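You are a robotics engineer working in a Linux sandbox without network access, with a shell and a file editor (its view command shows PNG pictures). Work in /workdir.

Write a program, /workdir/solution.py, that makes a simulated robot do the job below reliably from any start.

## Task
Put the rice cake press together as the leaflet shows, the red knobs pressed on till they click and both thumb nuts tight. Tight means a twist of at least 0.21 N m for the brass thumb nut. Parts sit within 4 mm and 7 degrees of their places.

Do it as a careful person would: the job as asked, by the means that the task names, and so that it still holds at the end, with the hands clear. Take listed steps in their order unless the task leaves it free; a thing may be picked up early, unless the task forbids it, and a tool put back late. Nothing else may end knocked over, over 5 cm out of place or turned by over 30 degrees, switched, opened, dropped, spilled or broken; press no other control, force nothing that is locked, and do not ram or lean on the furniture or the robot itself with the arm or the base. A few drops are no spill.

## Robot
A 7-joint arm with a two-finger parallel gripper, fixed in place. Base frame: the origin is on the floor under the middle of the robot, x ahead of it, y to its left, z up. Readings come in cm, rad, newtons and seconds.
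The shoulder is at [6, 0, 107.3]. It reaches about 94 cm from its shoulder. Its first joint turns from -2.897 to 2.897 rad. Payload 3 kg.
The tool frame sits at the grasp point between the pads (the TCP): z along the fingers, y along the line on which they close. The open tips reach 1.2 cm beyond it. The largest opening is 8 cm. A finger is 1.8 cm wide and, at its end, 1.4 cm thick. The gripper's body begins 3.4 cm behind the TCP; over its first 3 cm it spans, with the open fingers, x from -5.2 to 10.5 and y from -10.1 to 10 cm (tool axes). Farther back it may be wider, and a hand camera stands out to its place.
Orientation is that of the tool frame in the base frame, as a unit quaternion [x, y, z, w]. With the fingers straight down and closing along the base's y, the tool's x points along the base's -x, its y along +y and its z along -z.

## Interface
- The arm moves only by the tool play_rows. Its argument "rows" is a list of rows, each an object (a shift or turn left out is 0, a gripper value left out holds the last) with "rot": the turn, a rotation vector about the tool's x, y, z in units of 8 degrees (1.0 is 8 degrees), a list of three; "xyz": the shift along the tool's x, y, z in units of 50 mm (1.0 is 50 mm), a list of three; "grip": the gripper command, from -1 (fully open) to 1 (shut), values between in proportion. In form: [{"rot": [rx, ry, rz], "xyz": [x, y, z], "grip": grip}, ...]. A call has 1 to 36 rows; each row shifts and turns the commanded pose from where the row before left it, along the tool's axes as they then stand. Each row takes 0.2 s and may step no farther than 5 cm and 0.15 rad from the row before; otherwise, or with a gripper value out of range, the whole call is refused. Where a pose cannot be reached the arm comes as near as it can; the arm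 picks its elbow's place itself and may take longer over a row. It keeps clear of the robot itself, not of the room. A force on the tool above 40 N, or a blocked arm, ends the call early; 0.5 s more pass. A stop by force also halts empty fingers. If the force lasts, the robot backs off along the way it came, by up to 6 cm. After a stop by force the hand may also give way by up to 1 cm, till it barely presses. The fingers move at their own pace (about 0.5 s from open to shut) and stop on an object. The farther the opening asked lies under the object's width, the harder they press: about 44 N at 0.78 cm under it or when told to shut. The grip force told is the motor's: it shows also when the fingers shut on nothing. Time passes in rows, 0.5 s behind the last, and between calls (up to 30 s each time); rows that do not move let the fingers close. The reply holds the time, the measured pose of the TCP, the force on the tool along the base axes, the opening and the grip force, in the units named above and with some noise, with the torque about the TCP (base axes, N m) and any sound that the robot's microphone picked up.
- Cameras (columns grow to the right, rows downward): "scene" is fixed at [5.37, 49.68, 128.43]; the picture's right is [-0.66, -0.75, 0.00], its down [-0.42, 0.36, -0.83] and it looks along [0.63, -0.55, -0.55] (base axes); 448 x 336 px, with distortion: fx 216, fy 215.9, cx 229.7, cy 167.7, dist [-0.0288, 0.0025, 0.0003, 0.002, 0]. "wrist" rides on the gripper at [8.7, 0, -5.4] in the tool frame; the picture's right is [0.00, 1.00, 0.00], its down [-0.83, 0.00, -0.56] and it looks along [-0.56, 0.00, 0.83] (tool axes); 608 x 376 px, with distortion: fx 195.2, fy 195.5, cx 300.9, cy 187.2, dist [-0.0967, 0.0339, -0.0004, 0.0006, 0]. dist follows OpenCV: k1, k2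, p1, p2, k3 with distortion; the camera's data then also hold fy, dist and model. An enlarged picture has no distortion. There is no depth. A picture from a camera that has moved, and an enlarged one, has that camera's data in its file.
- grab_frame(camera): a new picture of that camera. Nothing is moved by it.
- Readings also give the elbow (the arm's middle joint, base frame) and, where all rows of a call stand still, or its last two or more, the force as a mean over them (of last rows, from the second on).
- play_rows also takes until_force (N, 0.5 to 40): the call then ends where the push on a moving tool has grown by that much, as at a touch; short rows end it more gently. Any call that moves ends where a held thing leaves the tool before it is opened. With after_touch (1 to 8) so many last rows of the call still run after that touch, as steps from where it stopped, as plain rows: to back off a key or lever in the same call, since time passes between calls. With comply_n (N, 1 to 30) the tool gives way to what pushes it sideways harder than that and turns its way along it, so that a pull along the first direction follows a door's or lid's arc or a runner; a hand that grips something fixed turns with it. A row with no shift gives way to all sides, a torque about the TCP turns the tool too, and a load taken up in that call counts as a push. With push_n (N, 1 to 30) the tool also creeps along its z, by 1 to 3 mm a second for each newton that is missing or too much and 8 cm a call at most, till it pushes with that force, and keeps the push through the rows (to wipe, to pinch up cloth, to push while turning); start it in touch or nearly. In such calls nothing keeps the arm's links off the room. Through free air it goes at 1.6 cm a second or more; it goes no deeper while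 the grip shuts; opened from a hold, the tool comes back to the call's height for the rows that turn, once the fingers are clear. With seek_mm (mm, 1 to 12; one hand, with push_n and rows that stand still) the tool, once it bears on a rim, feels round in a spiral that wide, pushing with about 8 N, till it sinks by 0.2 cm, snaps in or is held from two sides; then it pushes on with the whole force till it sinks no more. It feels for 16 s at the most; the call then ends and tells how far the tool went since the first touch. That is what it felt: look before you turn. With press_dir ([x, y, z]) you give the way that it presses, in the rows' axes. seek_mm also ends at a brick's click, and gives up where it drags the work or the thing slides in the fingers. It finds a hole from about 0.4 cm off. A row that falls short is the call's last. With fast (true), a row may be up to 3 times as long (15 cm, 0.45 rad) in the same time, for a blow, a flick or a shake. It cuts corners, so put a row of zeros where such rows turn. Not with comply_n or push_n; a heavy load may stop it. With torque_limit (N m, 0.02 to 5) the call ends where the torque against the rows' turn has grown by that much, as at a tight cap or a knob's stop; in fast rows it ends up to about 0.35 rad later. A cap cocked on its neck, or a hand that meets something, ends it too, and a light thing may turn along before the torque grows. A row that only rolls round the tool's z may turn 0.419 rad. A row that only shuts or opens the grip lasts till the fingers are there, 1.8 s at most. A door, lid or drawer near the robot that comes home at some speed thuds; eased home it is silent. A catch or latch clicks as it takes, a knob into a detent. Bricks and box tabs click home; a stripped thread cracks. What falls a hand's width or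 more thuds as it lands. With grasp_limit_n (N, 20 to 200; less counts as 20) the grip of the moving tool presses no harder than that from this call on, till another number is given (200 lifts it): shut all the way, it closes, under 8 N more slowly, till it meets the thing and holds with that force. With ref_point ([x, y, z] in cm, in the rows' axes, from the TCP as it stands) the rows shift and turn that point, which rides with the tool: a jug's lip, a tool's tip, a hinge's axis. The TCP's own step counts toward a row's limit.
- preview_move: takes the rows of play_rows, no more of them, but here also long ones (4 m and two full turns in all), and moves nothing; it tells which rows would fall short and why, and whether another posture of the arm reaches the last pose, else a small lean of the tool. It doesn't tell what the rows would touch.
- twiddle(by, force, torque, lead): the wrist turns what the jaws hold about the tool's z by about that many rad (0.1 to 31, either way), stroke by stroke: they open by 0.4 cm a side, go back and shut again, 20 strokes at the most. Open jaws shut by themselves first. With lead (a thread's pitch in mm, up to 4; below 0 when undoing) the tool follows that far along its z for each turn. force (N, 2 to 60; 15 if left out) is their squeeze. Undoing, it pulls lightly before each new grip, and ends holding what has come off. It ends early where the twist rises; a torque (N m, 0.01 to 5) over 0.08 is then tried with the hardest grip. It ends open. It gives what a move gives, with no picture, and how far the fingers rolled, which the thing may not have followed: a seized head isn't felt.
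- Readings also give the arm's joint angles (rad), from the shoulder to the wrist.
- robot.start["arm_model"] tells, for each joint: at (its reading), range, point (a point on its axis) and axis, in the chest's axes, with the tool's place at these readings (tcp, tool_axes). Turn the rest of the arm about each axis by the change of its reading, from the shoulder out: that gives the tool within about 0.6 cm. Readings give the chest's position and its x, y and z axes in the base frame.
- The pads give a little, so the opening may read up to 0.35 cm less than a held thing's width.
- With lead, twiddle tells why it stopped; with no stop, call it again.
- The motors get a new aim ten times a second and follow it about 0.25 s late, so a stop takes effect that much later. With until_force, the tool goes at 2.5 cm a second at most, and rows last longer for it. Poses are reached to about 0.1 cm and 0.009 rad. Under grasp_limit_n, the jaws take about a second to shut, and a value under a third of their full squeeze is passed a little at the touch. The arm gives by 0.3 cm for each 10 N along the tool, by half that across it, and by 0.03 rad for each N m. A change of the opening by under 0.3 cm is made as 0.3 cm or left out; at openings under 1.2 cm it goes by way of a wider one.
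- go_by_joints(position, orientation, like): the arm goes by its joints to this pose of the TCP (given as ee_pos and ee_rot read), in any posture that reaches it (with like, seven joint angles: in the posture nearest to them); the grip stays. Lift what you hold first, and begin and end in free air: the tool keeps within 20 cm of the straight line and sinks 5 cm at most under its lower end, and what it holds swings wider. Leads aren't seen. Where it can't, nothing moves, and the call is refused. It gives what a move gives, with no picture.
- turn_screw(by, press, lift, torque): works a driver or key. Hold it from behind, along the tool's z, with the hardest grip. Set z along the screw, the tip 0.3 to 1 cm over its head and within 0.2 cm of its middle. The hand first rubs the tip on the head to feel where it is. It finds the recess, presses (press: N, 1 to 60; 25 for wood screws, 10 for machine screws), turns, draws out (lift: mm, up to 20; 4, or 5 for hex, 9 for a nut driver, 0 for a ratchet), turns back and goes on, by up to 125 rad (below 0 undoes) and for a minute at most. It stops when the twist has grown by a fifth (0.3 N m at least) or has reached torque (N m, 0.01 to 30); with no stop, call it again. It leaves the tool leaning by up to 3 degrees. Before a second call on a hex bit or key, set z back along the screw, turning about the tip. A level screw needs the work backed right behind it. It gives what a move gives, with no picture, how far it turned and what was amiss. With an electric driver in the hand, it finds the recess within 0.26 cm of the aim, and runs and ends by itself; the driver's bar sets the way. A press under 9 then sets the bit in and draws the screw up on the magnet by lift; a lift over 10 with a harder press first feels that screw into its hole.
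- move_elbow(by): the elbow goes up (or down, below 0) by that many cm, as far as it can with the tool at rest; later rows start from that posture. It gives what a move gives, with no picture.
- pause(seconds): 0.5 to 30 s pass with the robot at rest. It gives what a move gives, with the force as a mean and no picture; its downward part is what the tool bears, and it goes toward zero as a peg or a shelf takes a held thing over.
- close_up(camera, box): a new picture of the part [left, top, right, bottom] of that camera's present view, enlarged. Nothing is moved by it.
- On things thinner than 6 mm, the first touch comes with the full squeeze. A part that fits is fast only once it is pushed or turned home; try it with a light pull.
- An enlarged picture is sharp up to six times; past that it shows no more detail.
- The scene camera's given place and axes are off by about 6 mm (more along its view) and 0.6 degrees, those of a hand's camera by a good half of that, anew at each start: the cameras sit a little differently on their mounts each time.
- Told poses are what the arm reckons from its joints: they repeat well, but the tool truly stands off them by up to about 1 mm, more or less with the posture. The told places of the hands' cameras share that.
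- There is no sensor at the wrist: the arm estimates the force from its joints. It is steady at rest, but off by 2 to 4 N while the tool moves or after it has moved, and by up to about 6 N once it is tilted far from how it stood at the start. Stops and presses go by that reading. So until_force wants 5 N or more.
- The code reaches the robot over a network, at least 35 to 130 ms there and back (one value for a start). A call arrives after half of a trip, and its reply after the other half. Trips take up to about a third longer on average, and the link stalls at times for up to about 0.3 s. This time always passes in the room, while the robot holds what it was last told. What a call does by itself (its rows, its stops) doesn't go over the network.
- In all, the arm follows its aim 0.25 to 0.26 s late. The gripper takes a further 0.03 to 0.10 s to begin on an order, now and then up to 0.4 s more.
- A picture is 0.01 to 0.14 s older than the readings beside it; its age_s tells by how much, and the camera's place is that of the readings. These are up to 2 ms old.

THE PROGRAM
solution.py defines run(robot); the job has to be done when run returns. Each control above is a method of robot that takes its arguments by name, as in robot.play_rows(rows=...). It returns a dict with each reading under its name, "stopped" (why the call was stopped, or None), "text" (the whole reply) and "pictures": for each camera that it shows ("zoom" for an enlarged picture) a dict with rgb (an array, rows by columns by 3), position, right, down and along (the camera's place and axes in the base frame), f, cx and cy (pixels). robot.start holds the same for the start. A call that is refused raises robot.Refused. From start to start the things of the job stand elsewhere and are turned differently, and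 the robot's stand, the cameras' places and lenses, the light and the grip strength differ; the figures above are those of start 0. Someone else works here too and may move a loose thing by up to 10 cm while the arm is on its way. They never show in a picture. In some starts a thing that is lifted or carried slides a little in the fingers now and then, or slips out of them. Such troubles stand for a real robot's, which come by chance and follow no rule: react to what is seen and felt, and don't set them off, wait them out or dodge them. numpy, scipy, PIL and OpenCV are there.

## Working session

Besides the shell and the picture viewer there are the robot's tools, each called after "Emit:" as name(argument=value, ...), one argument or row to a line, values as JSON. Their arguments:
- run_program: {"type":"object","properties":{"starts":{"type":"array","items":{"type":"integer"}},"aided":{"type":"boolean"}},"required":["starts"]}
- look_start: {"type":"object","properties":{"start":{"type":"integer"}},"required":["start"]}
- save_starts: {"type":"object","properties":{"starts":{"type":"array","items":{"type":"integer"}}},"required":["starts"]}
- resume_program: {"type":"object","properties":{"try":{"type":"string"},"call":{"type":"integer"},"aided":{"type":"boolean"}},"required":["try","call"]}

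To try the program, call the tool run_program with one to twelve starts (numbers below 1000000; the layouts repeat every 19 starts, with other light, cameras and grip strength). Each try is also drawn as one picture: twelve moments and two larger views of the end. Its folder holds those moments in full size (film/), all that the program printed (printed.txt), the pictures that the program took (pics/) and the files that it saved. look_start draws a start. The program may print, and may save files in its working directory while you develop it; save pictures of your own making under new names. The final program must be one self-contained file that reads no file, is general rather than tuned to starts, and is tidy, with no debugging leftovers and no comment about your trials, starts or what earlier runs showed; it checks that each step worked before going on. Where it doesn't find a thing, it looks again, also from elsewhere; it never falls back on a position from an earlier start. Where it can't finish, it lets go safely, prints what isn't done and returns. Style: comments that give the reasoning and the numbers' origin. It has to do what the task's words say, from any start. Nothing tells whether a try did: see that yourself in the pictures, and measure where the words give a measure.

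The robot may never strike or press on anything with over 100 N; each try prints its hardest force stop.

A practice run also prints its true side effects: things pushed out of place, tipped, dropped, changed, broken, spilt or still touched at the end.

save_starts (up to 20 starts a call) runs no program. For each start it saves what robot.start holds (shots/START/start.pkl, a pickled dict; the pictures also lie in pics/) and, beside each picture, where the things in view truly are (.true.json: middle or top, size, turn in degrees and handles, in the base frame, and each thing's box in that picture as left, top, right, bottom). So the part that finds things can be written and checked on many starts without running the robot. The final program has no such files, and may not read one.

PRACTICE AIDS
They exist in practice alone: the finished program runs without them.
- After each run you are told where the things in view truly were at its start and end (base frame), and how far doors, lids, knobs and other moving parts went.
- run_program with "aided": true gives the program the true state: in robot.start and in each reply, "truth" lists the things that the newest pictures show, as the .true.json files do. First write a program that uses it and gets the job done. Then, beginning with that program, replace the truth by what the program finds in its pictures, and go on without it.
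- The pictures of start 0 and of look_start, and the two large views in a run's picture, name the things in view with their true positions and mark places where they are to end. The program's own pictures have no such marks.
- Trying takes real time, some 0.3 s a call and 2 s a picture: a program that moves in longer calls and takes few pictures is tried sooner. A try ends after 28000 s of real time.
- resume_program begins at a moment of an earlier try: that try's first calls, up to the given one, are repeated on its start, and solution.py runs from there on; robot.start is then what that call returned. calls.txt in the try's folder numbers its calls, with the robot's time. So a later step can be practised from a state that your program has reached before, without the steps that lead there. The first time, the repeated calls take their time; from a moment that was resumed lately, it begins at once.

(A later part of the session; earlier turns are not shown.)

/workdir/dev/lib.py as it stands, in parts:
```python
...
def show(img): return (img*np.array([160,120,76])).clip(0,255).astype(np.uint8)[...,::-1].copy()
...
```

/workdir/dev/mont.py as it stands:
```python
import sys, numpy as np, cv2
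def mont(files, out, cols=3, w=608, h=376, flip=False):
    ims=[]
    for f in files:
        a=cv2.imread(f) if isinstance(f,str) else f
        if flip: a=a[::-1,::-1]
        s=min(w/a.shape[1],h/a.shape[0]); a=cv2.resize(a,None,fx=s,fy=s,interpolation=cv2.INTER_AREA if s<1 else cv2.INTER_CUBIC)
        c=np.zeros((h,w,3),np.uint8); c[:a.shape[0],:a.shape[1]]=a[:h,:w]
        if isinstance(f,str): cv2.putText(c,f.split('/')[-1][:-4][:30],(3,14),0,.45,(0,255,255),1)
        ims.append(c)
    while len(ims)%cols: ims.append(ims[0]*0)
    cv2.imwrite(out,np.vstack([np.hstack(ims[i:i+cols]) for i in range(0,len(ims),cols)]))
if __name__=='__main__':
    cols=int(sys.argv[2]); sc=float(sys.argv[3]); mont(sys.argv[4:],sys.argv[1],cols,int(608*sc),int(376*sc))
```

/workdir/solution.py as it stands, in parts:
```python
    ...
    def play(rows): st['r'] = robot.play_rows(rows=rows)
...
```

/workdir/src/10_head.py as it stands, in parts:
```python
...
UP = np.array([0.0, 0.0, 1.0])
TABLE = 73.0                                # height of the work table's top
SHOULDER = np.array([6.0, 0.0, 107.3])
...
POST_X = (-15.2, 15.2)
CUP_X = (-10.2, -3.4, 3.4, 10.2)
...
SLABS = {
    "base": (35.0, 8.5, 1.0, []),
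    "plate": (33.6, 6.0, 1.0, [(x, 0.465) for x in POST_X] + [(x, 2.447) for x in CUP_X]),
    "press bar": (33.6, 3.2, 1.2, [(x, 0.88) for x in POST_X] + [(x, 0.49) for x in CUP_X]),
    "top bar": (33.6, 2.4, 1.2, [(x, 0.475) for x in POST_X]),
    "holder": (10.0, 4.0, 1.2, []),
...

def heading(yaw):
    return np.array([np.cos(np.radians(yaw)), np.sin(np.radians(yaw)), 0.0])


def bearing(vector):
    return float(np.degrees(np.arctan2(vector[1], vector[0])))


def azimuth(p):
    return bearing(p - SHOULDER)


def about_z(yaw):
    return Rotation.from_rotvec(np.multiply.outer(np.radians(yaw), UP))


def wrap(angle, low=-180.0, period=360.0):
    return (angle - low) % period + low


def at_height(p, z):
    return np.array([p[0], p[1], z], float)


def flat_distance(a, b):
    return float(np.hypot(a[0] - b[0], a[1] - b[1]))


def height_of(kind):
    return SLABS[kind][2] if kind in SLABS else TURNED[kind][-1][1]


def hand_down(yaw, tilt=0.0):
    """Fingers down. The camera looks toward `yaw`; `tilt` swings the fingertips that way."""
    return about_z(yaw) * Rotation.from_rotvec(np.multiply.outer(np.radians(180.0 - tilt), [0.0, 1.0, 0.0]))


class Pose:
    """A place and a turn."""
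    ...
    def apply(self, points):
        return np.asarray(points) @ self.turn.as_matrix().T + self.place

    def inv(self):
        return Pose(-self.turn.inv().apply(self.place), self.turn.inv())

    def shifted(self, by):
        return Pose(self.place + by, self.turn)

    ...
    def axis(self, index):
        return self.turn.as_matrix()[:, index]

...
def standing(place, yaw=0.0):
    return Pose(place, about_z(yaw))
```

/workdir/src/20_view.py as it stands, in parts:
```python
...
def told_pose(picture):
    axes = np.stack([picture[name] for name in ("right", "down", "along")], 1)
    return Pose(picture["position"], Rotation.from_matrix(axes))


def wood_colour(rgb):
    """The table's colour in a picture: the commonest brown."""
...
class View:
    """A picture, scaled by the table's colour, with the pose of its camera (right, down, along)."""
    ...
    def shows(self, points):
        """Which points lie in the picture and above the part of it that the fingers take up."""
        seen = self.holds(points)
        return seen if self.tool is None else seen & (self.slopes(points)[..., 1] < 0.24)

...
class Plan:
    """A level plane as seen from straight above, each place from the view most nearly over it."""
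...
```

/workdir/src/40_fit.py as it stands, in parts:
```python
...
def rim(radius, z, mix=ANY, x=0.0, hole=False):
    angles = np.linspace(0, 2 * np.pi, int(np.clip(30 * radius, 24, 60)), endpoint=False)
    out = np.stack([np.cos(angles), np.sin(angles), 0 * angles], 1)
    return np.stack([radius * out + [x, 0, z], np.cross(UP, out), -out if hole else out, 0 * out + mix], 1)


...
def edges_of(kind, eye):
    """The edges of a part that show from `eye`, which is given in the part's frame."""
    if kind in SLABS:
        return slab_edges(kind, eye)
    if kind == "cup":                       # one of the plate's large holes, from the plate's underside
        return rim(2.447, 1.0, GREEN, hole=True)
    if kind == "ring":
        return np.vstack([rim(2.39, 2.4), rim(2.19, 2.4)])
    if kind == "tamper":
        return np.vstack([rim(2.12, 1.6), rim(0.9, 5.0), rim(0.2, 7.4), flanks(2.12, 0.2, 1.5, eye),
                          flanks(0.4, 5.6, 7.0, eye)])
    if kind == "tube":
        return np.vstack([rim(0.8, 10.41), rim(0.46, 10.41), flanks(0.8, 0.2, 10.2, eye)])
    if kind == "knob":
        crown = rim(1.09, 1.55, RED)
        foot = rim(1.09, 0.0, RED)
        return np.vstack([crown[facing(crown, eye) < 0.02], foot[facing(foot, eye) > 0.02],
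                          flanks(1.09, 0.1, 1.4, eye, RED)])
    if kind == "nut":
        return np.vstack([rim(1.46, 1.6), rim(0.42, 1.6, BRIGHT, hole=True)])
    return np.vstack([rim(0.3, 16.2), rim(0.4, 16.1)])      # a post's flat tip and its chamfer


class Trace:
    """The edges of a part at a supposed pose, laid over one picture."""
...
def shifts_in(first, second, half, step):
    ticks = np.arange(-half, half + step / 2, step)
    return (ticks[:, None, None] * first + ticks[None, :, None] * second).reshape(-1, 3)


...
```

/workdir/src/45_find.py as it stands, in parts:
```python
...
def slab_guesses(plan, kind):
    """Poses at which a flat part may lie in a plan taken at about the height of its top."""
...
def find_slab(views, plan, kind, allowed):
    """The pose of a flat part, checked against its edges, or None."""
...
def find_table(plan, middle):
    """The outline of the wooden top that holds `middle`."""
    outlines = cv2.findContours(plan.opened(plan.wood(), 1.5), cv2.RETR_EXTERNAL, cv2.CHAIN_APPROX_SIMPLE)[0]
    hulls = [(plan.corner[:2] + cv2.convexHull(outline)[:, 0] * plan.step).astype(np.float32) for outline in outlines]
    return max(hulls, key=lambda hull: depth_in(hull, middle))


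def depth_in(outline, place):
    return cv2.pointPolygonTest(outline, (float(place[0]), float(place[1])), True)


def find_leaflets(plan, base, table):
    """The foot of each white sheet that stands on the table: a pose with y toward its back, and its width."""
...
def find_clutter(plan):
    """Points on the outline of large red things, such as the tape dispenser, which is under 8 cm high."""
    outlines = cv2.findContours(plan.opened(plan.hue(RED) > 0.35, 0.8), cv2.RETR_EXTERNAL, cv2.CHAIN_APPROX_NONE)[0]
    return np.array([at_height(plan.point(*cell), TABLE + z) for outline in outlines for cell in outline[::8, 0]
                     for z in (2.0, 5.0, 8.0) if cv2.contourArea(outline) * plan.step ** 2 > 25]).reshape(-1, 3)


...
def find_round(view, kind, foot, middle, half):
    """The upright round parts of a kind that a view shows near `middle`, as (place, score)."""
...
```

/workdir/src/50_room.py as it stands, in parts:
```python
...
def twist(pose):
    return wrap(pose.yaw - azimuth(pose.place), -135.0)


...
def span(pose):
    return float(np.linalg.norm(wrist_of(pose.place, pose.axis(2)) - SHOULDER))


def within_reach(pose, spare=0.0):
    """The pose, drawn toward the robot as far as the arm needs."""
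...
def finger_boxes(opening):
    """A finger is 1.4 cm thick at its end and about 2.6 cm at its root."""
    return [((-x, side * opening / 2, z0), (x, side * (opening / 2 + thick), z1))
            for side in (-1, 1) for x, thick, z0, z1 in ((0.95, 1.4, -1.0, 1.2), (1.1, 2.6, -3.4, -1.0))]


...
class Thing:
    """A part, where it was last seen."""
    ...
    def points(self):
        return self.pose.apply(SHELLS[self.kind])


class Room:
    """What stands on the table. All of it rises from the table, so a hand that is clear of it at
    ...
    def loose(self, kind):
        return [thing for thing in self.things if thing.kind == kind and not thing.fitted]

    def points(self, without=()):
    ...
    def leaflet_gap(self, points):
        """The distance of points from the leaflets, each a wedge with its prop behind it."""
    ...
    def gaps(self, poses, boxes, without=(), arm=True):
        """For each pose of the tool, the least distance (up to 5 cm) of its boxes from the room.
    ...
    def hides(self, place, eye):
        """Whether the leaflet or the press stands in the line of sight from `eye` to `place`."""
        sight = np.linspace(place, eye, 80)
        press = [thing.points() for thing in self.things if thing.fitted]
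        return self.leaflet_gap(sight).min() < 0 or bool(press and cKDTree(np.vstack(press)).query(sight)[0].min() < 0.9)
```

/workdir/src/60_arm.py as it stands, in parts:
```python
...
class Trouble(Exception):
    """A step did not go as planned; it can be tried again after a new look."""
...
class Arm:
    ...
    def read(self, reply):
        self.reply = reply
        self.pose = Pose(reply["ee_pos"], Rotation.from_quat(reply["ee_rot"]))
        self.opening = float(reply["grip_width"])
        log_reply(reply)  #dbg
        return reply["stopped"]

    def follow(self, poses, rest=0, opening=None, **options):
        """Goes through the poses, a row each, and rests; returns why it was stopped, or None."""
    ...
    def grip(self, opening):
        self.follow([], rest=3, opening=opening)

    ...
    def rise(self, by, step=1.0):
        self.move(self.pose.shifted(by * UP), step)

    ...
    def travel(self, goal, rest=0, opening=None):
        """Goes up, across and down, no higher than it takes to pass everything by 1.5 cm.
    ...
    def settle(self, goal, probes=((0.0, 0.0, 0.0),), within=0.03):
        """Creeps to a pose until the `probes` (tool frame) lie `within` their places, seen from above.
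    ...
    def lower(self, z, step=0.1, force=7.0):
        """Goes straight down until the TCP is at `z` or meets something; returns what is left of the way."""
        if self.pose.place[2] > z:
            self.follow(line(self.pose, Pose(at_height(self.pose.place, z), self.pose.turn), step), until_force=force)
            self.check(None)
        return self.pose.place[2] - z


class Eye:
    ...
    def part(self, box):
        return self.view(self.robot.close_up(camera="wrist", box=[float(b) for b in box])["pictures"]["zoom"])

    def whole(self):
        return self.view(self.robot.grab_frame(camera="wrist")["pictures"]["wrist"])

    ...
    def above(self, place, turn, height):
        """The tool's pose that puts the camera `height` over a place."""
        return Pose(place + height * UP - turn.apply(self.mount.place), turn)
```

```bash
cd /workdir && python3 - <<'E'
s=open('src/10_head.py').read()
s=s.replace('''

def heading(yaw):''','''# where each part is taken: its width there, and the height of the fingertips over its foot
GRIPS = {"plate": (6.0, 0.25), "press bar": (3.2, 0.25), "top bar": (2.4, 0.25),
         "ring": (4.78, 1.2),               # the tips stay over the plate, which is 1 cm thick
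         "tamper": (1.8, 3.35),             # by the shaft, with the pin's tip clear of the palm
         "tube": (1.6, 9.0),                # by its very top, since the post will stand out of it
         "knob": (2.18, 0.3), "nut": (3.0, 0.45)}
# The leaflet's steps: the part, its places along the base, and the heights of its foot over the
# table at which it meets what it goes onto and at which it is home.
STEPS = {
    "plate": ((0.0,), (16.2,), 1.0),
    "ring": (CUP_X, (2.0,), 1.0),
    "tamper": (CUP_X, (3.4,), 1.0),
    "tube": (POST_X, (16.2,), 2.0),
    "press bar": ((0.0,), (16.2, 12.5, 8.4), 6.0),
    "knob": (CUP_X, (8.4,), 7.2),
    "top bar": ((0.0,), (16.2,), 12.5),
    "nut": (POST_X, (16.2,), 13.7),
}


def heading(yaw):''',1)
open('src/10_head.py','w').write(s)
s=open('src/40_fit.py').read()
s=s.replace('''    if kind == "ring":''','''    if kind == "pin":                       # all that shows of a tamper under the press bar
        return np.vstack([rim(0.2, 7.4), rim(0.4, 7.15)])
    if kind == "ring":''')
open('src/40_fit.py','w').write(s)
E
cat > src/70_scout.py <<'E'


# ---------------------------------------------------------------- keeping track of the table

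X, Y = np.eye(3)[:2]


class Scout:
    """Finds the parts, and finds them again when they have been moved."""

    def __init__(self, robot, arm, eye, room):
        self.robot, self.arm, self.eye, self.room = robot, arm, eye, room
        self.base = None
        self.bench = None                   # where the plate lay at first, with y away from the robot

    def find_plate(self):
        """Looks for the green plate in the first pictures, then in a sweep round the robot."""
        def views():
            yield self.eye.view(self.robot.start["pictures"]["wrist"])
            scene = self.robot.start["pictures"]["scene"]
            yield View(scene, told_pose(scene), wood_colour(scene["rgb"]))
            for around in (20, -30, 70, -80, 120):
                self.arm.travel(Pose(at_height(SHOULDER + 50 * heading(around), 108), hand_down(around, -5)), rest=2)
                yield self.eye.whole()

        for view in views():
            guesses = slab_guesses(Plan([view], SHOULDER, TABLE + 1, 95, 0.3), "plate")
            if guesses:
                place = guesses[0].place
                return standing(place, wrap(guesses[0].yaw, azimuth(place) - 180, 180))
        raise Trouble("the green plate is nowhere to be seen")

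    def overview(self, shift=0.0):
        """Pictures of the whole bench from 42 cm up, over the leaflet's top, overlapping by half."""
        turn = hand_down(self.bench.yaw + 180, -24)
        places = [self.bench.apply([x + shift, 5.0 - shift, 0.0]) for x in (-50, -28, -6, 16, 38)]
        if flat_distance(places[-1], self.arm.pose.place) < flat_distance(places[0], self.arm.pose.place):
            places.reverse()
        views = []
        for place in places:
            self.arm.travel(within_reach(self.eye.above(place, turn, 42.0), 2.0), rest=2)
            views.append(self.eye.part([114, 8, 494, 243]))     # all above the fingers, 44 degrees each way
        keep("overview", views)  #dbg
        return views

    def map_table(self, views):
        """Notes the table, the leaflet, the base and the bars."""
        room = self.room
        plan = Plan(views, self.bench.place, TABLE + 1.1, 70, 0.15)
        room.table = find_table(plan, self.bench.place)
        for kind in ("base", "plate", "press bar", "top bar"):
            known = [thing for thing in room.things if thing.kind == kind]
            if known and known[0].fitted and (kind != "base" or len(room.loose("plate")) == 0):
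                continue
            pose = find_slab(views, plan, kind, lambda place: depth_in(room.table, place) > 0)
            if pose is not None and known:
                known[0].pose = pose
            elif pose is not None:
                room.things.append(Thing(kind, pose))
        self.base = next((thing for thing in room.things if thing.kind == "base"), None)
        if self.base is None:
            raise Trouble("the base is nowhere to be seen")
        self.base.pose = standing(self.base.pose.place, wrap(self.base.pose.yaw, self.bench.yaw - 90, 180))
        if not room.leaflets:
            plan = Plan(views, self.bench.place, TABLE, 75, 0.25)
            room.leaflets = find_leaflets(plan, self.base.pose, room.table)
            room.clutter = find_clutter(plan)
            log("leaflets", [(self.base.pose.inv().apply(p.place), round(p.yaw - self.base.pose.yaw), round(w)) for p, w in room.leaflets])  #dbg

    def calibrate(self, more_views):
        """The camera sits some millimetres off its told place; the parts have less than one of play."""
        plate = self.room.loose("plate")[0]
        views = []
        # Turning the hand all round shows the camera's shift; two heights and tilts tell its lean
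        # from that, and both ends of the plate its turn about the fingers.
        for x, twisted, tilt, height in ((13, 165, -10, 20), (-13, 120, -25, 30), (13, 70, 0, 24),
                                         (-13, 20, 5, 20), (13, -30, -25, 30), (-13, -75, -10, 24)):
            place = plate.pose.apply([x, 0.0, 1.0])
            self.arm.travel(self.clear_of_all(self.eye.above(place, hand_down(azimuth(place) + twisted, tilt), height)),
                            rest=2)
            views.append(self.eye.part([152, 0, 456, 188]))
        keep("cal", views)  #dbg
        mount, pose, support = calibrate(views, self.eye.mount, plate.pose)
        log("mount", (self.eye.TOLD.inv() * mount).place * 10, (self.eye.TOLD.inv() * mount).turn.as_rotvec() * 1e3, support)  #dbg
        if support < 0.6:
            raise Trouble("the pictures of the plate do not agree")
        self.eye.mount, plate.pose = mount, pose
        for view in more_views:
            view.camera = view.tool * mount

    def explore(self):
        self.bench = self.find_plate()
        views = self.overview()
        self.map_table(views)
        self.calibrate(views)
        self.room.leaflets = []
        self.map_table(views)
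        self.notice(views, 45.0)
        log("found", [(t.kind, round(t.score, 2)) for t in self.room.things])  #dbg

    def clear_of_all(self, pose):
        """The pose, raised and drawn in until the hand is within reach and 2 cm from everything."""
        while self.arm.gaps([within_reach(pose, 1.0)])[0] < 2.0:
            pose = pose.shifted(UP)
        return within_reach(pose, 1.0)

    def notice(self, views, half, middle=None):
        """Brings the loose round parts up to date with what these views show."""
        room = self.room
        for kind, (count, _, height) in ROUND.items():
            if sum(thing.kind == kind and thing.fitted for thing in room.things) == count:
                continue
            foot = TABLE + SLABS["holder"][2] * (kind == "tube")
            sights = [(place, score, flat_distance(place, view.place) / (view.place[2] - foot))
                      for view in views
                      for place, score in find_round(view, kind, foot, view.place if middle is None else middle, half)
                      if depth_in(room.table, place) > 0 and not room.hides(place + height * UP, view.place)]
            seen = []
            for place, _, _ in sorted(sights, key=lambda sight: sight[2]):      # the steepest view places it best
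                if all(flat_distance(place, thing.pose.place) > 2.0 for thing in seen):
                    scores = [score for p, score, _ in sights if flat_distance(p, place) < 2.0]
                    seen.append(Thing(kind, standing(place), max(scores)))
            log("seen", kind, [(self.bench.inv().apply(t.pose.place)[:2].round(), round(t.score, 2)) for t in seen])  #dbg
            self.merge(kind, [thing for thing in seen if thing.score > 0.75], views)

    def merge(self, kind, seen, views):
        """Takes in new sightings. Parts that are too many then have gone from where they were."""
        room = self.room
        unseen = [thing for thing in room.loose(kind) if thing is not self.arm.load]
        for new in seen:
            old = min(unseen, key=lambda thing: flat_distance(thing.pose.place, new.pose.place), default=None)
            if old is not None and flat_distance(old.pose.place, new.pose.place) < 2.0:
                old.pose, old.score = standing(at_height(new.pose.place, old.pose.place[2])), new.score
                unseen.remove(old)
            else:
                room.things.append(new)

        def trust(thing):
            missed = thing in unseen and any(view.shows(thing.pose.place) for view in views)
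            return thing.score - missed + 9 * (thing.fitted or thing is self.arm.load)

        for thing in sorted((t for t in room.things if t.kind == kind), key=trust, reverse=True)[ROUND[kind][0]:]:
            room.things.remove(thing)

    def locate(self, thing, grasp):
        """Looks at a loose part and its surroundings from over its grasp, and measures where it is."""
        kind, top = thing.kind, thing.pose.place + height_of(thing.kind) * UP
        tilt = np.degrees(np.arcsin(grasp.axis(2) @ heading(grasp.yaw)))
        pose = Pose(top + 18.0 * UP, hand_down(grasp.yaw, np.clip(tilt, -22, 0)))
        self.arm.travel(self.clear_of_all(pose), rest=2, opening=8.0)
        view = self.eye.on(thing.points(), 11.0 if kind in ROUND else 6.0)
        keep("locate " + kind, [view])  #dbg
        self.notice([view], 16.0, top)
        for bar in [t for t in self.room.things if t.kind in GRIPS and t.kind in SLABS and t is thing]:
            pose = find_slab([view], Plan([view], top, TABLE + 1.1, 30, 0.12), bar.kind,
                             lambda place: depth_in(self.room.table, place) > 0)
            if pose is None:
                raise Trouble(f"the {kind} is not where it was")
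            bar.pose = pose
        if thing not in self.room.things:
            raise Trouble(f"the {kind} is not where it was")
        pose, support = fit([view], kind, thing.pose, (0, 1, 5) if kind in SLABS else (0, 1), shifts_in(X, Y, 0.6, 0.05))
        log("located", kind, pose.place, round(pose.yaw, 2), round(support, 2))  #dbg
        if support < 0.45:
            self.room.things.remove(thing)
            raise Trouble(f"the {kind} is not where it was")
        thing.pose = pose

    def measure(self, feature, pose, turn, aside=np.zeros(3)):
        """Looks down on a feature of the press; returns where it is."""
        height = {"cup": 1.0, "pin": 7.4}.get(feature) or height_of(feature)
        top = pose.place + height * UP
        self.arm.travel(self.clear_of_all(self.eye.above(top + aside, turn, 12.0)), rest=2)
        view = self.eye.on(top, 3.2 if feature in ("cup", "ring") else 1.5)
        found, support = fit([view], feature, pose, (0, 1), shifts_in(X, Y, 0.7, 0.04))
        log("measured", feature, found.place, (found.place - pose.place)[:2], round(support, 2), "from", (view.place - top).round(1))  #dbg
        if support < 0.45:
            raise Trouble(f"a {feature} of the press is not where it was")
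        return found

    def measure_posts(self, turn):
        """Places the base by the tips of its posts. The look goes past the side of a bar in the hand."""
        base = self.base
        ends = sorted(POST_X, key=lambda x: flat_distance(base.pose.apply([x, 0, 0]), self.arm.pose.place))
        tips = {x: self.measure("post", base.pose * Pose([x, 0, 0]), turn, -8.0 * base.pose.axis(1)).place for x in ends}
        left, right = (tips[x] for x in POST_X)
        log("posts apart", round(flat_distance(left, right), 3))  #dbg
        if abs(flat_distance(left, right) - 2 * POST_X[1]) > 0.15:
            raise Trouble("the posts' places do not agree")
        self.move_press(standing((left + right) / 2, bearing(right - left)))

    def move_press(self, pose):
        """Notes a new pose of the base and of all that is fitted to it."""
        change = pose * self.base.pose.inv()
        for thing in self.room.things:
            if thing.fitted:
                thing.pose = change * thing.pose
E
cat > src/80_job.py <<'E'


# ---------------------------------------------------------------- the job

TILTS = (0, -8, -15, -22, -30, 8, 15)       # of the hand, in the order of liking
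FAR_TILTS = (-38, -45, -52)                 # for parts at the end of the arm's reach
TARGETS = {"ring": ("cup", 1.0), "tamper": ("ring", 1.0), "tube": ("post", 0.0), "knob": ("pin", 1.0),
           "nut": ("post", 0.0)}            # what a round part goes onto, and the height of its foot


def hold_for(kind, tilt, short=0.0):
    """The pose of a part in the tool frame when it is taken at this tilt, the TCP `short` of its axis."""
    # The tips reach 1.2 cm beyond the TCP and 0.9 cm to each side of it.
    height = GRIPS[kind][1] + 1.2 * np.cos(np.radians(tilt)) + 0.9 * abs(np.sin(np.radians(tilt)))
    return Pose([-short * np.sign(tilt), 0.0, height], hand_down(0.0, tilt)).inv()


def gape(kind):
    """How far the fingers open for a part. Bars lie close together; a tamper's disc is wider anyway."""
    return GRIPS[kind][0] + (0.8 if kind in SLABS else 1.2)


class Job:
    def __init__(self, robot):
        self.robot = robot
        self.room = Room()
        self.arm = Arm(robot, self.room)
        self.eye = Eye(robot, self.arm)
        self.scout = Scout(robot, self.arm, self.eye, self.room)

    # ------------------------------------------------------------ choosing how to hold a part

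    def best_pose(self, kind, pose, hold, without=()):
        """The tool's pose with the most room for a part so held at `pose`, and a mark that is
        below 0 if it is too tight. A round part may face any way, a bar two."""
        yaws = pose.yaw + np.arange(0.0, 360.0, 180.0 if kind in SLABS else 6.0)
        tools = [standing(pose.place, yaw) * hold.inv() for yaw in yaws]
        tools = [tool for tool in tools if TWIST[0] < twist(tool) < TWIST[1] and ARM_SPAN[0] < span(tool) < ARM_SPAN[1]]
        if not tools:
            return None, -9.0
        hand = self.room.gaps(tools, HAND, without)
        fingers = self.room.gaps(tools, finger_boxes(gape(kind)), without, arm=False)
        spare = np.array([ARM_SPAN[1] - span(tool) for tool in tools])
        marks = np.minimum(np.minimum(hand - 0.45, 3 * (fingers - 0.15)), 1.5)
        # Among equals: an arm that is not quite stretched, and little turning of the wrist.
        liking = 0.2 * np.minimum(spare, 2.0) - np.array([abs(twist(tool) - twist(self.arm.pose)) for tool in tools]) / 1500
        best = int(np.argmax(marks + liking))
        return tools[best], float(marks[best])

    def plan(self, thing, seat):
        """The grasp for a part, and whether it can go to its seat so held; if not, it is set down nearer."""
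        kind = thing.kind
        plans = []
        for tilt in (0,) if kind in SLABS or kind == "nut" else TILTS:
            hold = hold_for(kind, tilt)
            grasp, mark = self.best_pose(kind, thing.pose, hold, [thing])
            if mark > 0 and kind not in SLABS:
                mark = min(mark, self.best_pose(kind, self.lowest(kind, seat), hold, [thing])[1])
            if mark > 0:
                plans.append((mark - abs(tilt) / 40, grasp))
            if mark > 1.0:
                break
        if plans:
            return max(plans, key=lambda plan: plan[0])[1], True
        for tilt in () if kind in SLABS else TILTS + FAR_TILTS:
            for short in (0.0, 0.5) if tilt <= -30 else (0.0,):
                grasp, mark = self.best_pose(kind, thing.pose, hold_for(kind, tilt, short), [thing])
                if mark > 0:
                    plans.append((min(mark, 0.8) + 0.5 * min(ARM_SPAN[1] - span(grasp), 1.5) - abs(tilt) / 60 - short / 3, grasp))
        return max(plans, key=lambda plan: plan[0])[1] if plans else None, False

    @staticmethod
    def lowest(kind, seat):
        """A tube is let go a little over its seat, since the post would meet the palm."""
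        return seat.shifted(1.6 * UP) if kind == "tube" else seat

    def seat(self, kind, x):
        return self.scout.base.pose * Pose([x, 0.0, STEPS[kind][2]])

    # ------------------------------------------------------------ taking a part

    def take(self, kind, seat):
        """Picks up a part of this kind so that it can go to `seat`."""
        for _ in range(6):
            things = sorted(self.room.loose(kind), key=lambda thing: flat_distance(thing.pose.place, SHOULDER))
            if not things:
                raise Trouble(f"no {kind} is to be seen")
            for thing in things:
                grasp, direct = self.plan(thing, seat)
                if grasp is not None:
                    break
            else:
                raise Trouble(f"the hand cannot get at any {kind}")
            before = thing.pose
            self.scout.locate(thing, grasp)
            grasp, direct = self.plan(thing, seat)
            log("plan", kind, None if grasp is None else (round(twist(grasp)), round(tilt_of(grasp)), round(span(grasp), 1)), direct)  #dbg
            if grasp is None:
                continue
            self.pick(thing, grasp)
            if direct:
                return
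            self.set_aside()
        raise Trouble(f"no {kind} could be brought within reach")

    def pick(self, thing, grasp):
        arm, kind = self.arm, thing.kind
        if kind in ROUND:
            thing.pose = standing(thing.pose.place, grasp.yaw)
        # With the tips just over the part, a last look tells whether it is still there.
        over = min(height_of(kind), 5.0 if kind == "tamper" else 99.0) - GRIPS[kind][1] + 0.5
        arm.travel(grasp.shifted((over + 2.5 * (kind == "tamper")) * UP), rest=2, opening=gape(kind))
        pose, support = fit([self.look_between()], kind, thing.pose, (0, 1), shifts_in(X, Y, 0.5, 0.05))
        log("last look", (pose.place - thing.pose.place) @ about_z(grasp.yaw).as_matrix(), round(support, 2))  #dbg
        if support < 0.3 or flat_distance(pose.place, thing.pose.place) > 0.25:
            raise Trouble(f"the {kind} has moved")
        arm.settle(Pose(at_height(grasp.place, arm.pose.place[2]), grasp.turn), within=0.06)
        if arm.lower(grasp.place[2], 0.3, 8.0) > 0.25:
            raise Trouble(f"the fingers met something on the way to the {kind}")
        arm.settle(grasp, within=0.04)
        arm.grip(0.0)
        log("gripped", kind, arm.opening, arm.reply["finger_force"])  #dbg
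        if not -0.5 < arm.opening - GRIPS[kind][0] < 0.3:
            raise Trouble(f"the fingers did not close on the {kind}")
        hold = arm.pose.inv() * thing.pose
        # The pads have centred the part and turned it parallel to themselves.
        arm.load = thing
        arm.hold = Pose(hold.place * [1, 0, 1], Rotation.from_rotvec(hold.turn.as_rotvec() * [0, 1, 0]))
        self.check_hold()
        arm.rise(6.0 if kind == "tube" else 1.5)
        arm.follow([], rest=2)  #dbg
        self.check_hold()  #dbg

    def look_between(self):
        """An enlarged picture of what is between and under the fingers."""
        return self.eye.part([140, 60, 464, 345] if self.arm.opening > 4 else [190, 60, 414, 345])

    def check_hold(self):
        """Sees how the part sits in the fingers, in which it may have slid."""
        arm, kind = self.arm, self.arm.load.kind
        view = self.look_between()
        expected = view.tool * arm.hold
        pose, support = fit([view], kind, expected, (0, 1, 2, 4), shifts_in(expected.axis(0), expected.axis(2), 0.8, 0.05))
        change = expected.inv() * pose
        log("hold", kind, change.place, change.turn.as_rotvec(degrees=True), round(support, 2))  #dbg

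    def set_aside(self):
        """Stands the part in the hand on a free spot of the table, well within reach."""
        arm, room, thing = self.arm, self.room, self.arm.load
        others = cKDTree(room.points([thing])[:, :2])
        spots = [self.scout.bench.apply([x, y, 0.0]) for x in range(-45, 46, 3) for y in range(-18, 22, 3)]
        spots = [spot for spot in spots if 42 < flat_distance(spot, SHOULDER) < 70 and depth_in(room.table, spot) > 7
                 and others.query(spot[:2])[0] > 5.5 and room.leaflet_gap(spot) > 8]
        spots.sort(key=lambda spot: flat_distance(spot, arm.pose.place) - 3 * min(others.query(spot[:2])[0], 10.0))
        for spot in spots[:40]:
            tool, mark = self.best_pose(thing.kind, standing(spot), arm.hold, [thing])
            if mark > 0.3 and self.best_pose(thing.kind, standing(spot), hold_for(thing.kind, 0), [thing])[1] > 1.0:
                break
        else:
            raise Trouble("there is no free spot on the table")
        arm.travel(tool.shifted(1.0 * UP))
        left = arm.lower(tool.place[2] - 0.1)
        log("aside", spot, round(left, 2))  #dbg
        thing.pose = standing(at_height((arm.pose * arm.hold).place, TABLE))
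        self.let_go()

    def let_go(self):
        arm, kind = self.arm, self.arm.load.kind
        arm.load = None
        arm.grip(gape(kind))
        arm.rise(max(height_of(kind) - GRIPS[kind][1] + 0.8, 2.0), 0.6)

    # ------------------------------------------------------------ fitting a part

    def aim(self, kind, x):
        """Measures the seat of the part in the hand; returns the tool's pose with the part home."""
        arm, scout = self.arm, self.scout
        seat = self.seat(kind, x)
        tool, mark = self.best_pose(kind, self.lowest(kind, seat), arm.hold, [arm.load])
        if tool is None:
            raise Trouble(f"the seat of the {kind} is out of reach")
        if kind in SLABS:
            scout.measure_posts(tool.turn)
            seat = self.seat(kind, x)
            yaw = wrap(seat.yaw, tool.yaw - 90, 180)
        else:
            feature, foot = TARGETS[kind]
            found = scout.measure(feature, scout.base.pose * Pose([x, 0.0, foot]), tool.turn)
            seat, yaw = standing(at_height(found.place, seat.place[2])), tool.yaw
        self.check_hold()
        log("aim", kind, round(twist(tool)), round(tilt_of(tool)), round(mark, 2))  #dbg
        return standing(seat.place, yaw) * arm.hold.inv()

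    def thread(self, kind, goal, level):
        """Gets the part in the hand onto what it meets `level` over its seat."""
        arm = self.arm
        probes = arm.hold.apply([[x, 0.0, 0.0] for x in (POST_X if kind in SLABS else (0.0,))])
        arm.settle(goal.shifted((level + (0.35 if kind in SLABS else 0.2)) * UP), probes, 0.05 if kind in SLABS else 0.025)
        inside = goal.place[2] + level - 0.45
        left = arm.lower(inside, 0.07)
        log("thread", kind, "left", round(left, 2), "moved", (arm.pose.place - goal.place)[:2] @ about_z(goal.yaw).as_matrix()[:2, :2], arm.reply["force"], arm.reply["moment"], arm.reply["stopped"])  #dbg
        if left > 0.2:
            down = arm.pose.turn.inv().apply(-UP).tolist()
            arm.follow([], rest=5, push_n=8.0, seek_mm=3.0, press_dir=down)
            log("seek", arm.reply["text"].replace("\n", " | "))  #dbg
            left = arm.pose.place[2] - inside
            log("sought", kind, "left", round(left, 2), "moved", (arm.pose.place - goal.place)[:2] @ about_z(goal.yaw).as_matrix()[:2, :2])  #dbg
        if left > 0.25:
            raise Trouble(f"the {kind} did not go on")

    def put(self, kind, x):
        arm, thing = self.arm, self.arm.load
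        _, meets, home = STEPS[kind]
        goal = self.aim(kind, x)
        arm.travel(goal.shifted((meets[0] - home + 1.0) * UP))
        for meet in meets:
            if meet != meets[0]:
                arm.lower(goal.place[2] + meet - home + 0.5, 0.4, 10.0)
            self.thread(kind, goal, meet - home)
        if kind == "knob":
            self.press(goal)
        elif kind == "nut":
            self.screw(goal)
        else:
            # It goes down as far as the hand has room, and slides what is left.
            stops = [goal.shifted(z * UP) for z in np.arange(0.0, 3.0, 0.2)]
            stop = stops[int(np.argmax(self.room.gaps(stops, HAND, [thing]) > 0.35))]
            left = arm.lower(stop.place[2] + 0.4, 0.4, 10.0)
            left = arm.lower(stop.place[2], 0.1)
            log("home", kind, round(stop.place[2] - goal.place[2], 2), round(left, 2), arm.reply["force"])  #dbg
            if left > 0.3:
                raise Trouble(f"the {kind} sticks on its way down")
        thing.pose, thing.fitted = goal * arm.hold, True
        self.let_go()
        arm.follow([], rest=2)  #dbg
        v = self.look_between()  #dbg
        p, s = fit([v], kind, thing.pose, (0, 1, 2), shifts_in(thing.pose.axis(0), UP, 0.8, 0.05))  #dbg
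        log("after", kind, (thing.pose.inv() * p).place, round(s, 2))  #dbg

    def press(self, goal):
        arm = self.arm
        down = arm.pose.turn.inv().apply(-UP).tolist()
        for force in (10.0, 20.0, 30.0):
            arm.follow([], rest=10, push_n=force, press_dir=down)
            log("press", force, round(arm.pose.place[2] - goal.place[2], 2), arm.reply["text"].replace("\n", " | "))  #dbg
        arm.rise(0.6, 0.2)

    def screw(self, goal):
        arm = self.arm
        for _ in range(8):
            arm.read(self.robot.twiddle(by=31.0, force=15.0, torque=0.3, lead=1.25))
            log("twiddle", round(arm.pose.place[2] - goal.place[2], 2), arm.reply["text"].replace("\n", " | "))  #dbg
            if arm.reply["stopped"]:
                break

    def step(self, kind, x):
        self.take(kind, self.seat(kind, x))
        self.put(kind, x)
E
cat > dev/tail.py <<'E'


# ================================================================ development only
import pickle, time, os, sys, traceback, json
np.set_printoptions(suppress=True, linewidth=250, precision=2)
DEV = dict(calls=0, t=0.0, n=0, f=None)

def log(*a):
    if DEV['f'] is None: DEV['f'] = open('log.txt', 'w')
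    print('%4d %5.0f' % (DEV['calls'], DEV['t']), *a, file=DEV['f'], flush=True)

def log_reply(r):
    DEV['t'] = r['t']
    extra = {k: v for k, v in r.items() if k not in ('stopped', 'text', 't', 'ee_pos', 'ee_rot', 'force', 'moment', 'grip_width', 'finger_force', 'joint angles', 'elbow', "joints allow a turn about the tool's z of", 'chest position', 'chest axes', 'pictures', 'arm_model', 'truth')}
    if r['stopped'] or extra: log('   !', r['stopped'], r['ee_pos'], r['force'], r['grip_width'], extra)

def tilt_of(p): return float(np.degrees(np.arcsin(p.axis(2) @ heading(p.yaw))))

def slim(v):
    w = View.__new__(View); w.__dict__.update(v.__dict__); w.image = np.clip(v.image * 80, 0, 255).astype(np.uint8); return w.__dict__ | dict(camera=(v.camera.place, v.camera.turn.as_quat()), tool=(v.tool.place, v.tool.turn.as_quat()))

def keep(tag, views):
    os.makedirs('views', exist_ok=True)
    pickle.dump([slim(v) for v in views], open('views/%04d_%s.pkl' % (DEV['calls'], tag.replace(' ', '_')), 'wb'))

_fit = fit
def fit(views, kind, pose, free, *a, **k):
    out = _fit(views, kind, pose, free, *a, **k)
    if len(a) < 2:
        os.makedirs('fits', exist_ok=True); v = views[0]
        im = (v.image * np.array([160, 120, 76]) * .85).clip(0, 255).astype(np.uint8)[..., ::-1].copy()
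        for p in Trace(v, kind, out[0]).pixels: cv2.circle(im, (int(round(p[0])), int(round(p[1]))), 1, (255, 0, 255), -1)
        name = 'fits/%04d_%s_%s' % (DEV['calls'], sys._getframe(1).f_code.co_name, kind.replace(' ', ''))
        cv2.imwrite(name + '.jpg', im)
        pickle.dump((slim(v), kind, (pose.place, pose.turn.as_quat()), (out[0].place, out[0].turn.as_quat()), out[1]), open(name + '.pkl', 'wb'))
    return out

class Counted:
    def __init__(s, r): s.r = r; s.start = r.start
    def __getattr__(s, name):
        f = getattr(s.r, name)
        def g(**k):
            DEV['calls'] += 1
            return f(**k)
        return g

def P(p): return None if p is None else (p.place, p.turn.as_quat())
def UN(p): return None if p is None else Pose(p[0], Rotation.from_quat(p[1]))
def save(job, name):
    r = job.room; os.makedirs('state', exist_ok=True)
    pickle.dump(dict(calls=DEV['calls'], things=[{**t.__dict__, 'pose': P(t.pose)} for t in r.things], leaflets=[(P(p), w) for p, w in r.leaflets], clutter=r.clutter, table=r.table,
                     mount=P(job.eye.mount), wood=job.eye.wood, lens=job.eye.lens, bench=P(job.scout.bench)), open('state/%s.pkl' % name, 'wb'))
    log('=====', name)

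def load(robot, path):
    d = pickle.load(open(path, 'rb')); DEV['calls'] = d['calls']
    robot.start = dict(robot.start, pictures=dict(wrist=d['lens']))
    job = Job(robot); r = job.room
    for t in d['things']:
        th = Thing(t['kind'], None); th.__dict__.update(t); th.pose = UN(t['pose']); r.things.append(th)
    r.leaflets = [(UN(p), w) for p, w in d['leaflets']]; r.clutter = d['clutter']; r.table = d['table']
    job.eye.mount = UN(d['mount']); job.eye.wood = d['wood']; job.scout.bench = UN(d['bench']); job.scout.base = [t for t in r.things if t.kind == 'base'][0]
    return job

def run(robot):
    robot = Counted(robot); t0 = time.time()
    names = [(k, i, x) for k in STEPS for i, x in enumerate(STEPS[k][0])]
    try:
        if RESUME:
            job = load(robot, RESUME); first = os.path.basename(RESUME)[:-4]
            names = names[[k.replace(' ', '') + str(i) for k, i, x in names].index(first):]
        else:
            job = Job(robot); job.scout.explore()
        for k, i, x in names:
            save(job, k.replace(' ', '') + str(i))
            if UNTIL == k.replace(' ', '') + str(i): break
            job.step(k, x)
    except Exception as e:
        log(traceback.format_exc()); print('FAILED', repr(e))
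    log('real', round(time.time() - t0), 'cpu', round(time.process_time()))
E
cat > dev/build.py <<'E'
import glob, sys, re
args = dict(a.split('=') for a in sys.argv[1:] if '=' in a)
src = ''.join(open(f).read() for f in sorted(glob.glob('/workdir/src/*.py')))
if 'final' in sys.argv:
    src = ''.join(l for l in src.splitlines(True) if not l.rstrip().endswith('#dbg'))
else:
    src += open('/workdir/dev/tail.py').read() + '\nRESUME = %r\nUNTIL = %r\n' % (args.get('resume') and '/workdir/runs/%s/state/%s.pkl' % tuple(args['resume'].split(':')), args.get('until'))
open('/workdir/solution.py', 'w').write(src); compile(src, 'solution.py', 'exec')
E
python3 dev/build.py until=ring2 && echo ok
```

```text
ok
```

Emit:
run_program(
  starts=[13],
)

```text
start 13: the program ran to its end; ended at 51 s after 24 calls; force stops 0; side effects: none; picture: runs/012_start13/film.png
truly, at the start (base frame, cm): press base middle [45.3, 38.5, 81.1], turned -42.0 degrees; green mould plate middle [38.7, 29.7, 73.5], turned -48.0 degrees; yellow press bar middle [33.4, 24.9, 73.6], turned -45.0 degrees; wooden top bar middle [28.8, 20.9, 73.6], turned -49.0 degrees; steel mould ring middle [12.3, 37.7, 74.2], turned -161.0 degrees; white tamper middle [52.3, 12.7, 76.7], turned 137.0 degrees; steel mould ring middle [3.1, 46.6, 74.2], turned -162.0 degrees; white tamper middle [64.9, 18.2, 76.7], turned 81.0 degrees; steel mould ring middle [10.1, 54.5, 74.2], turned 140.0 degrees; white tamper middle [59.0, 3.9, 76.7], turned -40.0 degrees; steel mould ring middle [18.4, 49.2, 74.2], turned -15.0 degrees; white tamper middle [70.6, 9.2, 76.7], turned 52.0 degrees; guide tube middle [22.3, 58.6, 79.4], turned -13.0 degrees; guide tube middle [28.1, 57.2, 79.4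], turned -13.0 degrees; red knob middle [54.3, 6.8, 73.9], turned -149.0 degrees; red knob middle [56.1, 19.0, 73.9], turned 107.0 degrees
truly, at the end (base frame, cm): press base middle [45.3, 38.5, 81.1], turned -42.0 degrees; green mould plate middle [38.7, 29.7, 73.5], turned -48.0 degrees; yellow press bar middle [33.4, 24.9, 73.6], turned -45.0 degrees; wooden top bar middle [28.8, 20.9, 73.6], turned -49.0 degrees; steel mould ring middle [12.3, 37.7, 74.2], turned -161.0 degrees; white tamper middle [52.3, 12.7, 76.7], turned 137.0 degrees; steel mould ring middle [3.1, 46.6, 74.2], turned -162.0 degrees; white tamper middle [64.9, 18.2, 76.7], turned 81.0 degrees; steel mould ring middle [10.1, 54.5, 74.2], turned 140.0 degrees; white tamper middle [59.0, 3.9, 76.7], turned -40.0 degrees; steel mould ring middle [18.4, 49.2, 74.2], turned -15.0 degrees; white tamper middle [70.6, 9.2, 76.7], turned 52.0 degrees; guide tube middle [22.3, 58.6, 79.4], turned -13.0 degrees; guide tube middle [28.1, 57.2, 79.4], turned -13.0 degrees; red knob middle [54.3, 6.8, 73.9], turned -149.0 degrees; red knob middle [56.1, 19.0, 73.9], turned 107.0 degrees
FAILED Trouble('the plate is not where it was')
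```

```bash
cd /workdir && cat runs/012_start13/log.txt; ls runs/012_start13/pics | tail -3; python3 dev/mont.py v/a.png 3 .8 runs/012_start13/pics/0*zoom.png
```

```text
   0     0 travel [  5.41  68.08 106.57] 41 floor 106.1 21
   1     5    ! None [5.49, 68.08, 106.53] [0.0, 0.4, -0.8] 7.99 {'mean force': [0.0, 0.1, -0.63]}
   2     5 travel [ 20.03  57.69 106.57] 56 floor 106.5 6
   3     8    ! None [20.04, 57.67, 106.67] [-1.4, 0.2, -0.4] 7.99 {'mean force': [-1.24, 0.16, -0.87]}
   4     8 travel [ 34.71  41.3  106.57] 77 floor 106.6 7
   5    10    ! None [34.66, 41.32, 106.62] [-1.3, 0.0, -1.3] 7.99 {'mean force': [-1.01, 0.09, -1.23]}
   6    10 travel [ 49.39  24.91 106.57] 102 floor 106.6 7
   7    13    ! None [49.41, 24.93, 106.54] [-0.4, 0.6, -0.8] 7.99 {'mean force': [-0.27, 0.42, -0.65]}
   8    13 travel [ 64.06   8.53 106.57] 123 floor 106.5 7
   9    15    ! None [64.02, 8.43, 106.54] [-1.4, 1.0, -0.4] 7.99 {'mean force': [-1.03, 0.85, -0.81]}
  10    15 slab base [0.71]
  10    15 slab plate [0.56]
  10    15 slab press bar [0.6]
  10    15 slab top bar [0.49, 0.35, 0.4, 0.52, 0.53]
  10    15 leaflets [(array([-8.92, 13.97,  0.  ]), -3, 57)]
  10    15 travel [24.36 34.05 87.21] 162 floor 87.2 18
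  11    22    ! None [24.24, 33.94, 87.17] [1.3, -0.1, 0.4] 7.99 {'mean force': [1.24, 0.02, 0.34]}
  12    22 travel [42.64 23.12 95.47] 114 floor 87.2 13
  13    25    ! None [42.67, 23.2, 95.58] [-1.6, 1.4, -1.4] 7.99 {'mean force': [-1.33, 0.96, -1.35]}
  14    25 travel [24.42 46.06 92.63] 61 floor 92.6 10
  15    28    ! None [24.42, 46.05, 92.52] [2.0, 0.2, -0.1] 7.99 {'mean force': [1.47, 0.09, 0.2]}
  16    28 travel [53.59 26.52 89.41] 17 floor 92.4 14
  17    35    ! None [53.57, 26.39, 89.31] [0.3, -0.7, 1.3] 7.99 {'mean force': [0.53, -0.54, 0.84]}
  18    35 travel [34.74 41.99 95.47] -27 floor 89.3 8
  19    38    ! None [34.7, 42.0, 95.59] [0.7, 0.5, -1.1] 7.99 {'mean force': [0.57, 0.87, -0.64]}
  20    38 travel [52.22 14.25 91.21] -66 floor 91.2 13
  21    41    ! None [52.23, 14.24, 91.2] [1.4, 2.2, 0.4] 7.99 {'mean force': [1.39, 1.67, 0.2]}
  22    41 mount [-0.34 -2.73  8.12] [1.75 1.78 2.63] 0.9908256880733946
  22    41 slab base [0.97]
  22    41 slab plate [1.0]
  22    41 slab press bar [0.92]
  22    41 slab top bar [0.72, 0.31, 0.72]
  22    41 leaflets [(array([-9.46, 13.75,  0.  ]), -2, 57)]
  22    41 seen ring [(array([-29.,  -2.]), 1.0), (array([-38.,  -5.]), 1.0), (array([-37., -15.]), 1.0), (array([-24., -14.]), 1.0)]
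  22    41 seen tamper [(array([36., 10.]), 1.0), (array([21., -1.]), 1.0), (array([32., -2.]), 0.98), (array([26., 12.]), 0.98), (array([-59.,   9.]), 0.77)]
  22    41 seen tube [(array([-33.,   7.]), 0.97), (array([-28.,  11.]), 0.96)]
  22    41 seen knob [(array([19.,  6.]), 0.98), (array([39.,  1.]), 0.98), (array([27., -3.]), 0.94), (array([ 6., 20.]), 0.96)]
  22    41 seen nut [(array([-32.,  20.]), 1.0), (array([-14.,  19.]), 1.0)]
  22    41 found [('base', 1.0), ('plate', 1.0), ('press bar', 1.0), ('top bar', 1.0), ('ring', 1.0), ('ring', 1.0), ('ring', 1.0), ('ring', 1.0), ('tamper', 1.0), ('tamper', 1.0), ('tamper', 0.98), ('tamper', 0.98), ('tube', 0.97), ('tube', 0.96), ('knob', 0.98), ('knob', 0.98), ('knob', 0.94), ('knob', 0.96), ('nut', 1.0), ('nut', 1.0)]
  22    41 ===== plate0
  22    41 travel [38.63 29.68 92.  ] -90 floor 91.2 7
  23    51    ! None [38.67, 29.71, 91.99] [0.7, -0.3, -0.4] 7.99 {'mean force': [0.62, -0.26, -0.28]}
  24    51 seen ring []
  24    51 seen tamper []
  24    51 seen tube []
  24    51 seen knob []
  24    51 seen nut []
  24    51 slab plate []
  24    51 Traceback (most recent call last):
  File "solution.py", line 1481, in run
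    job.step(k, x)
    ~~~~~~~~^^^^^^
  File "solution.py", line 1403, in step
    self.take(kind, self.seat(kind, x))
    ~~~~~~~~~^^^^^^^^^^^^^^^^^^^^^^^^^^
  File "solution.py", line 1241, in take
    self.scout.locate(thing, grasp)
    ~~~~~~~~~~~~~~~~~^^^^^^^^^^^^^^
  File "solution.py", line 1107, in locate
    raise Trouble(f"the {kind} is not where it was")
<run_path>.Trouble: the plate is not where it was

  24    51 real 54 cpu 11
028_zoom.png
031_zoom.json
031_zoom.png
```

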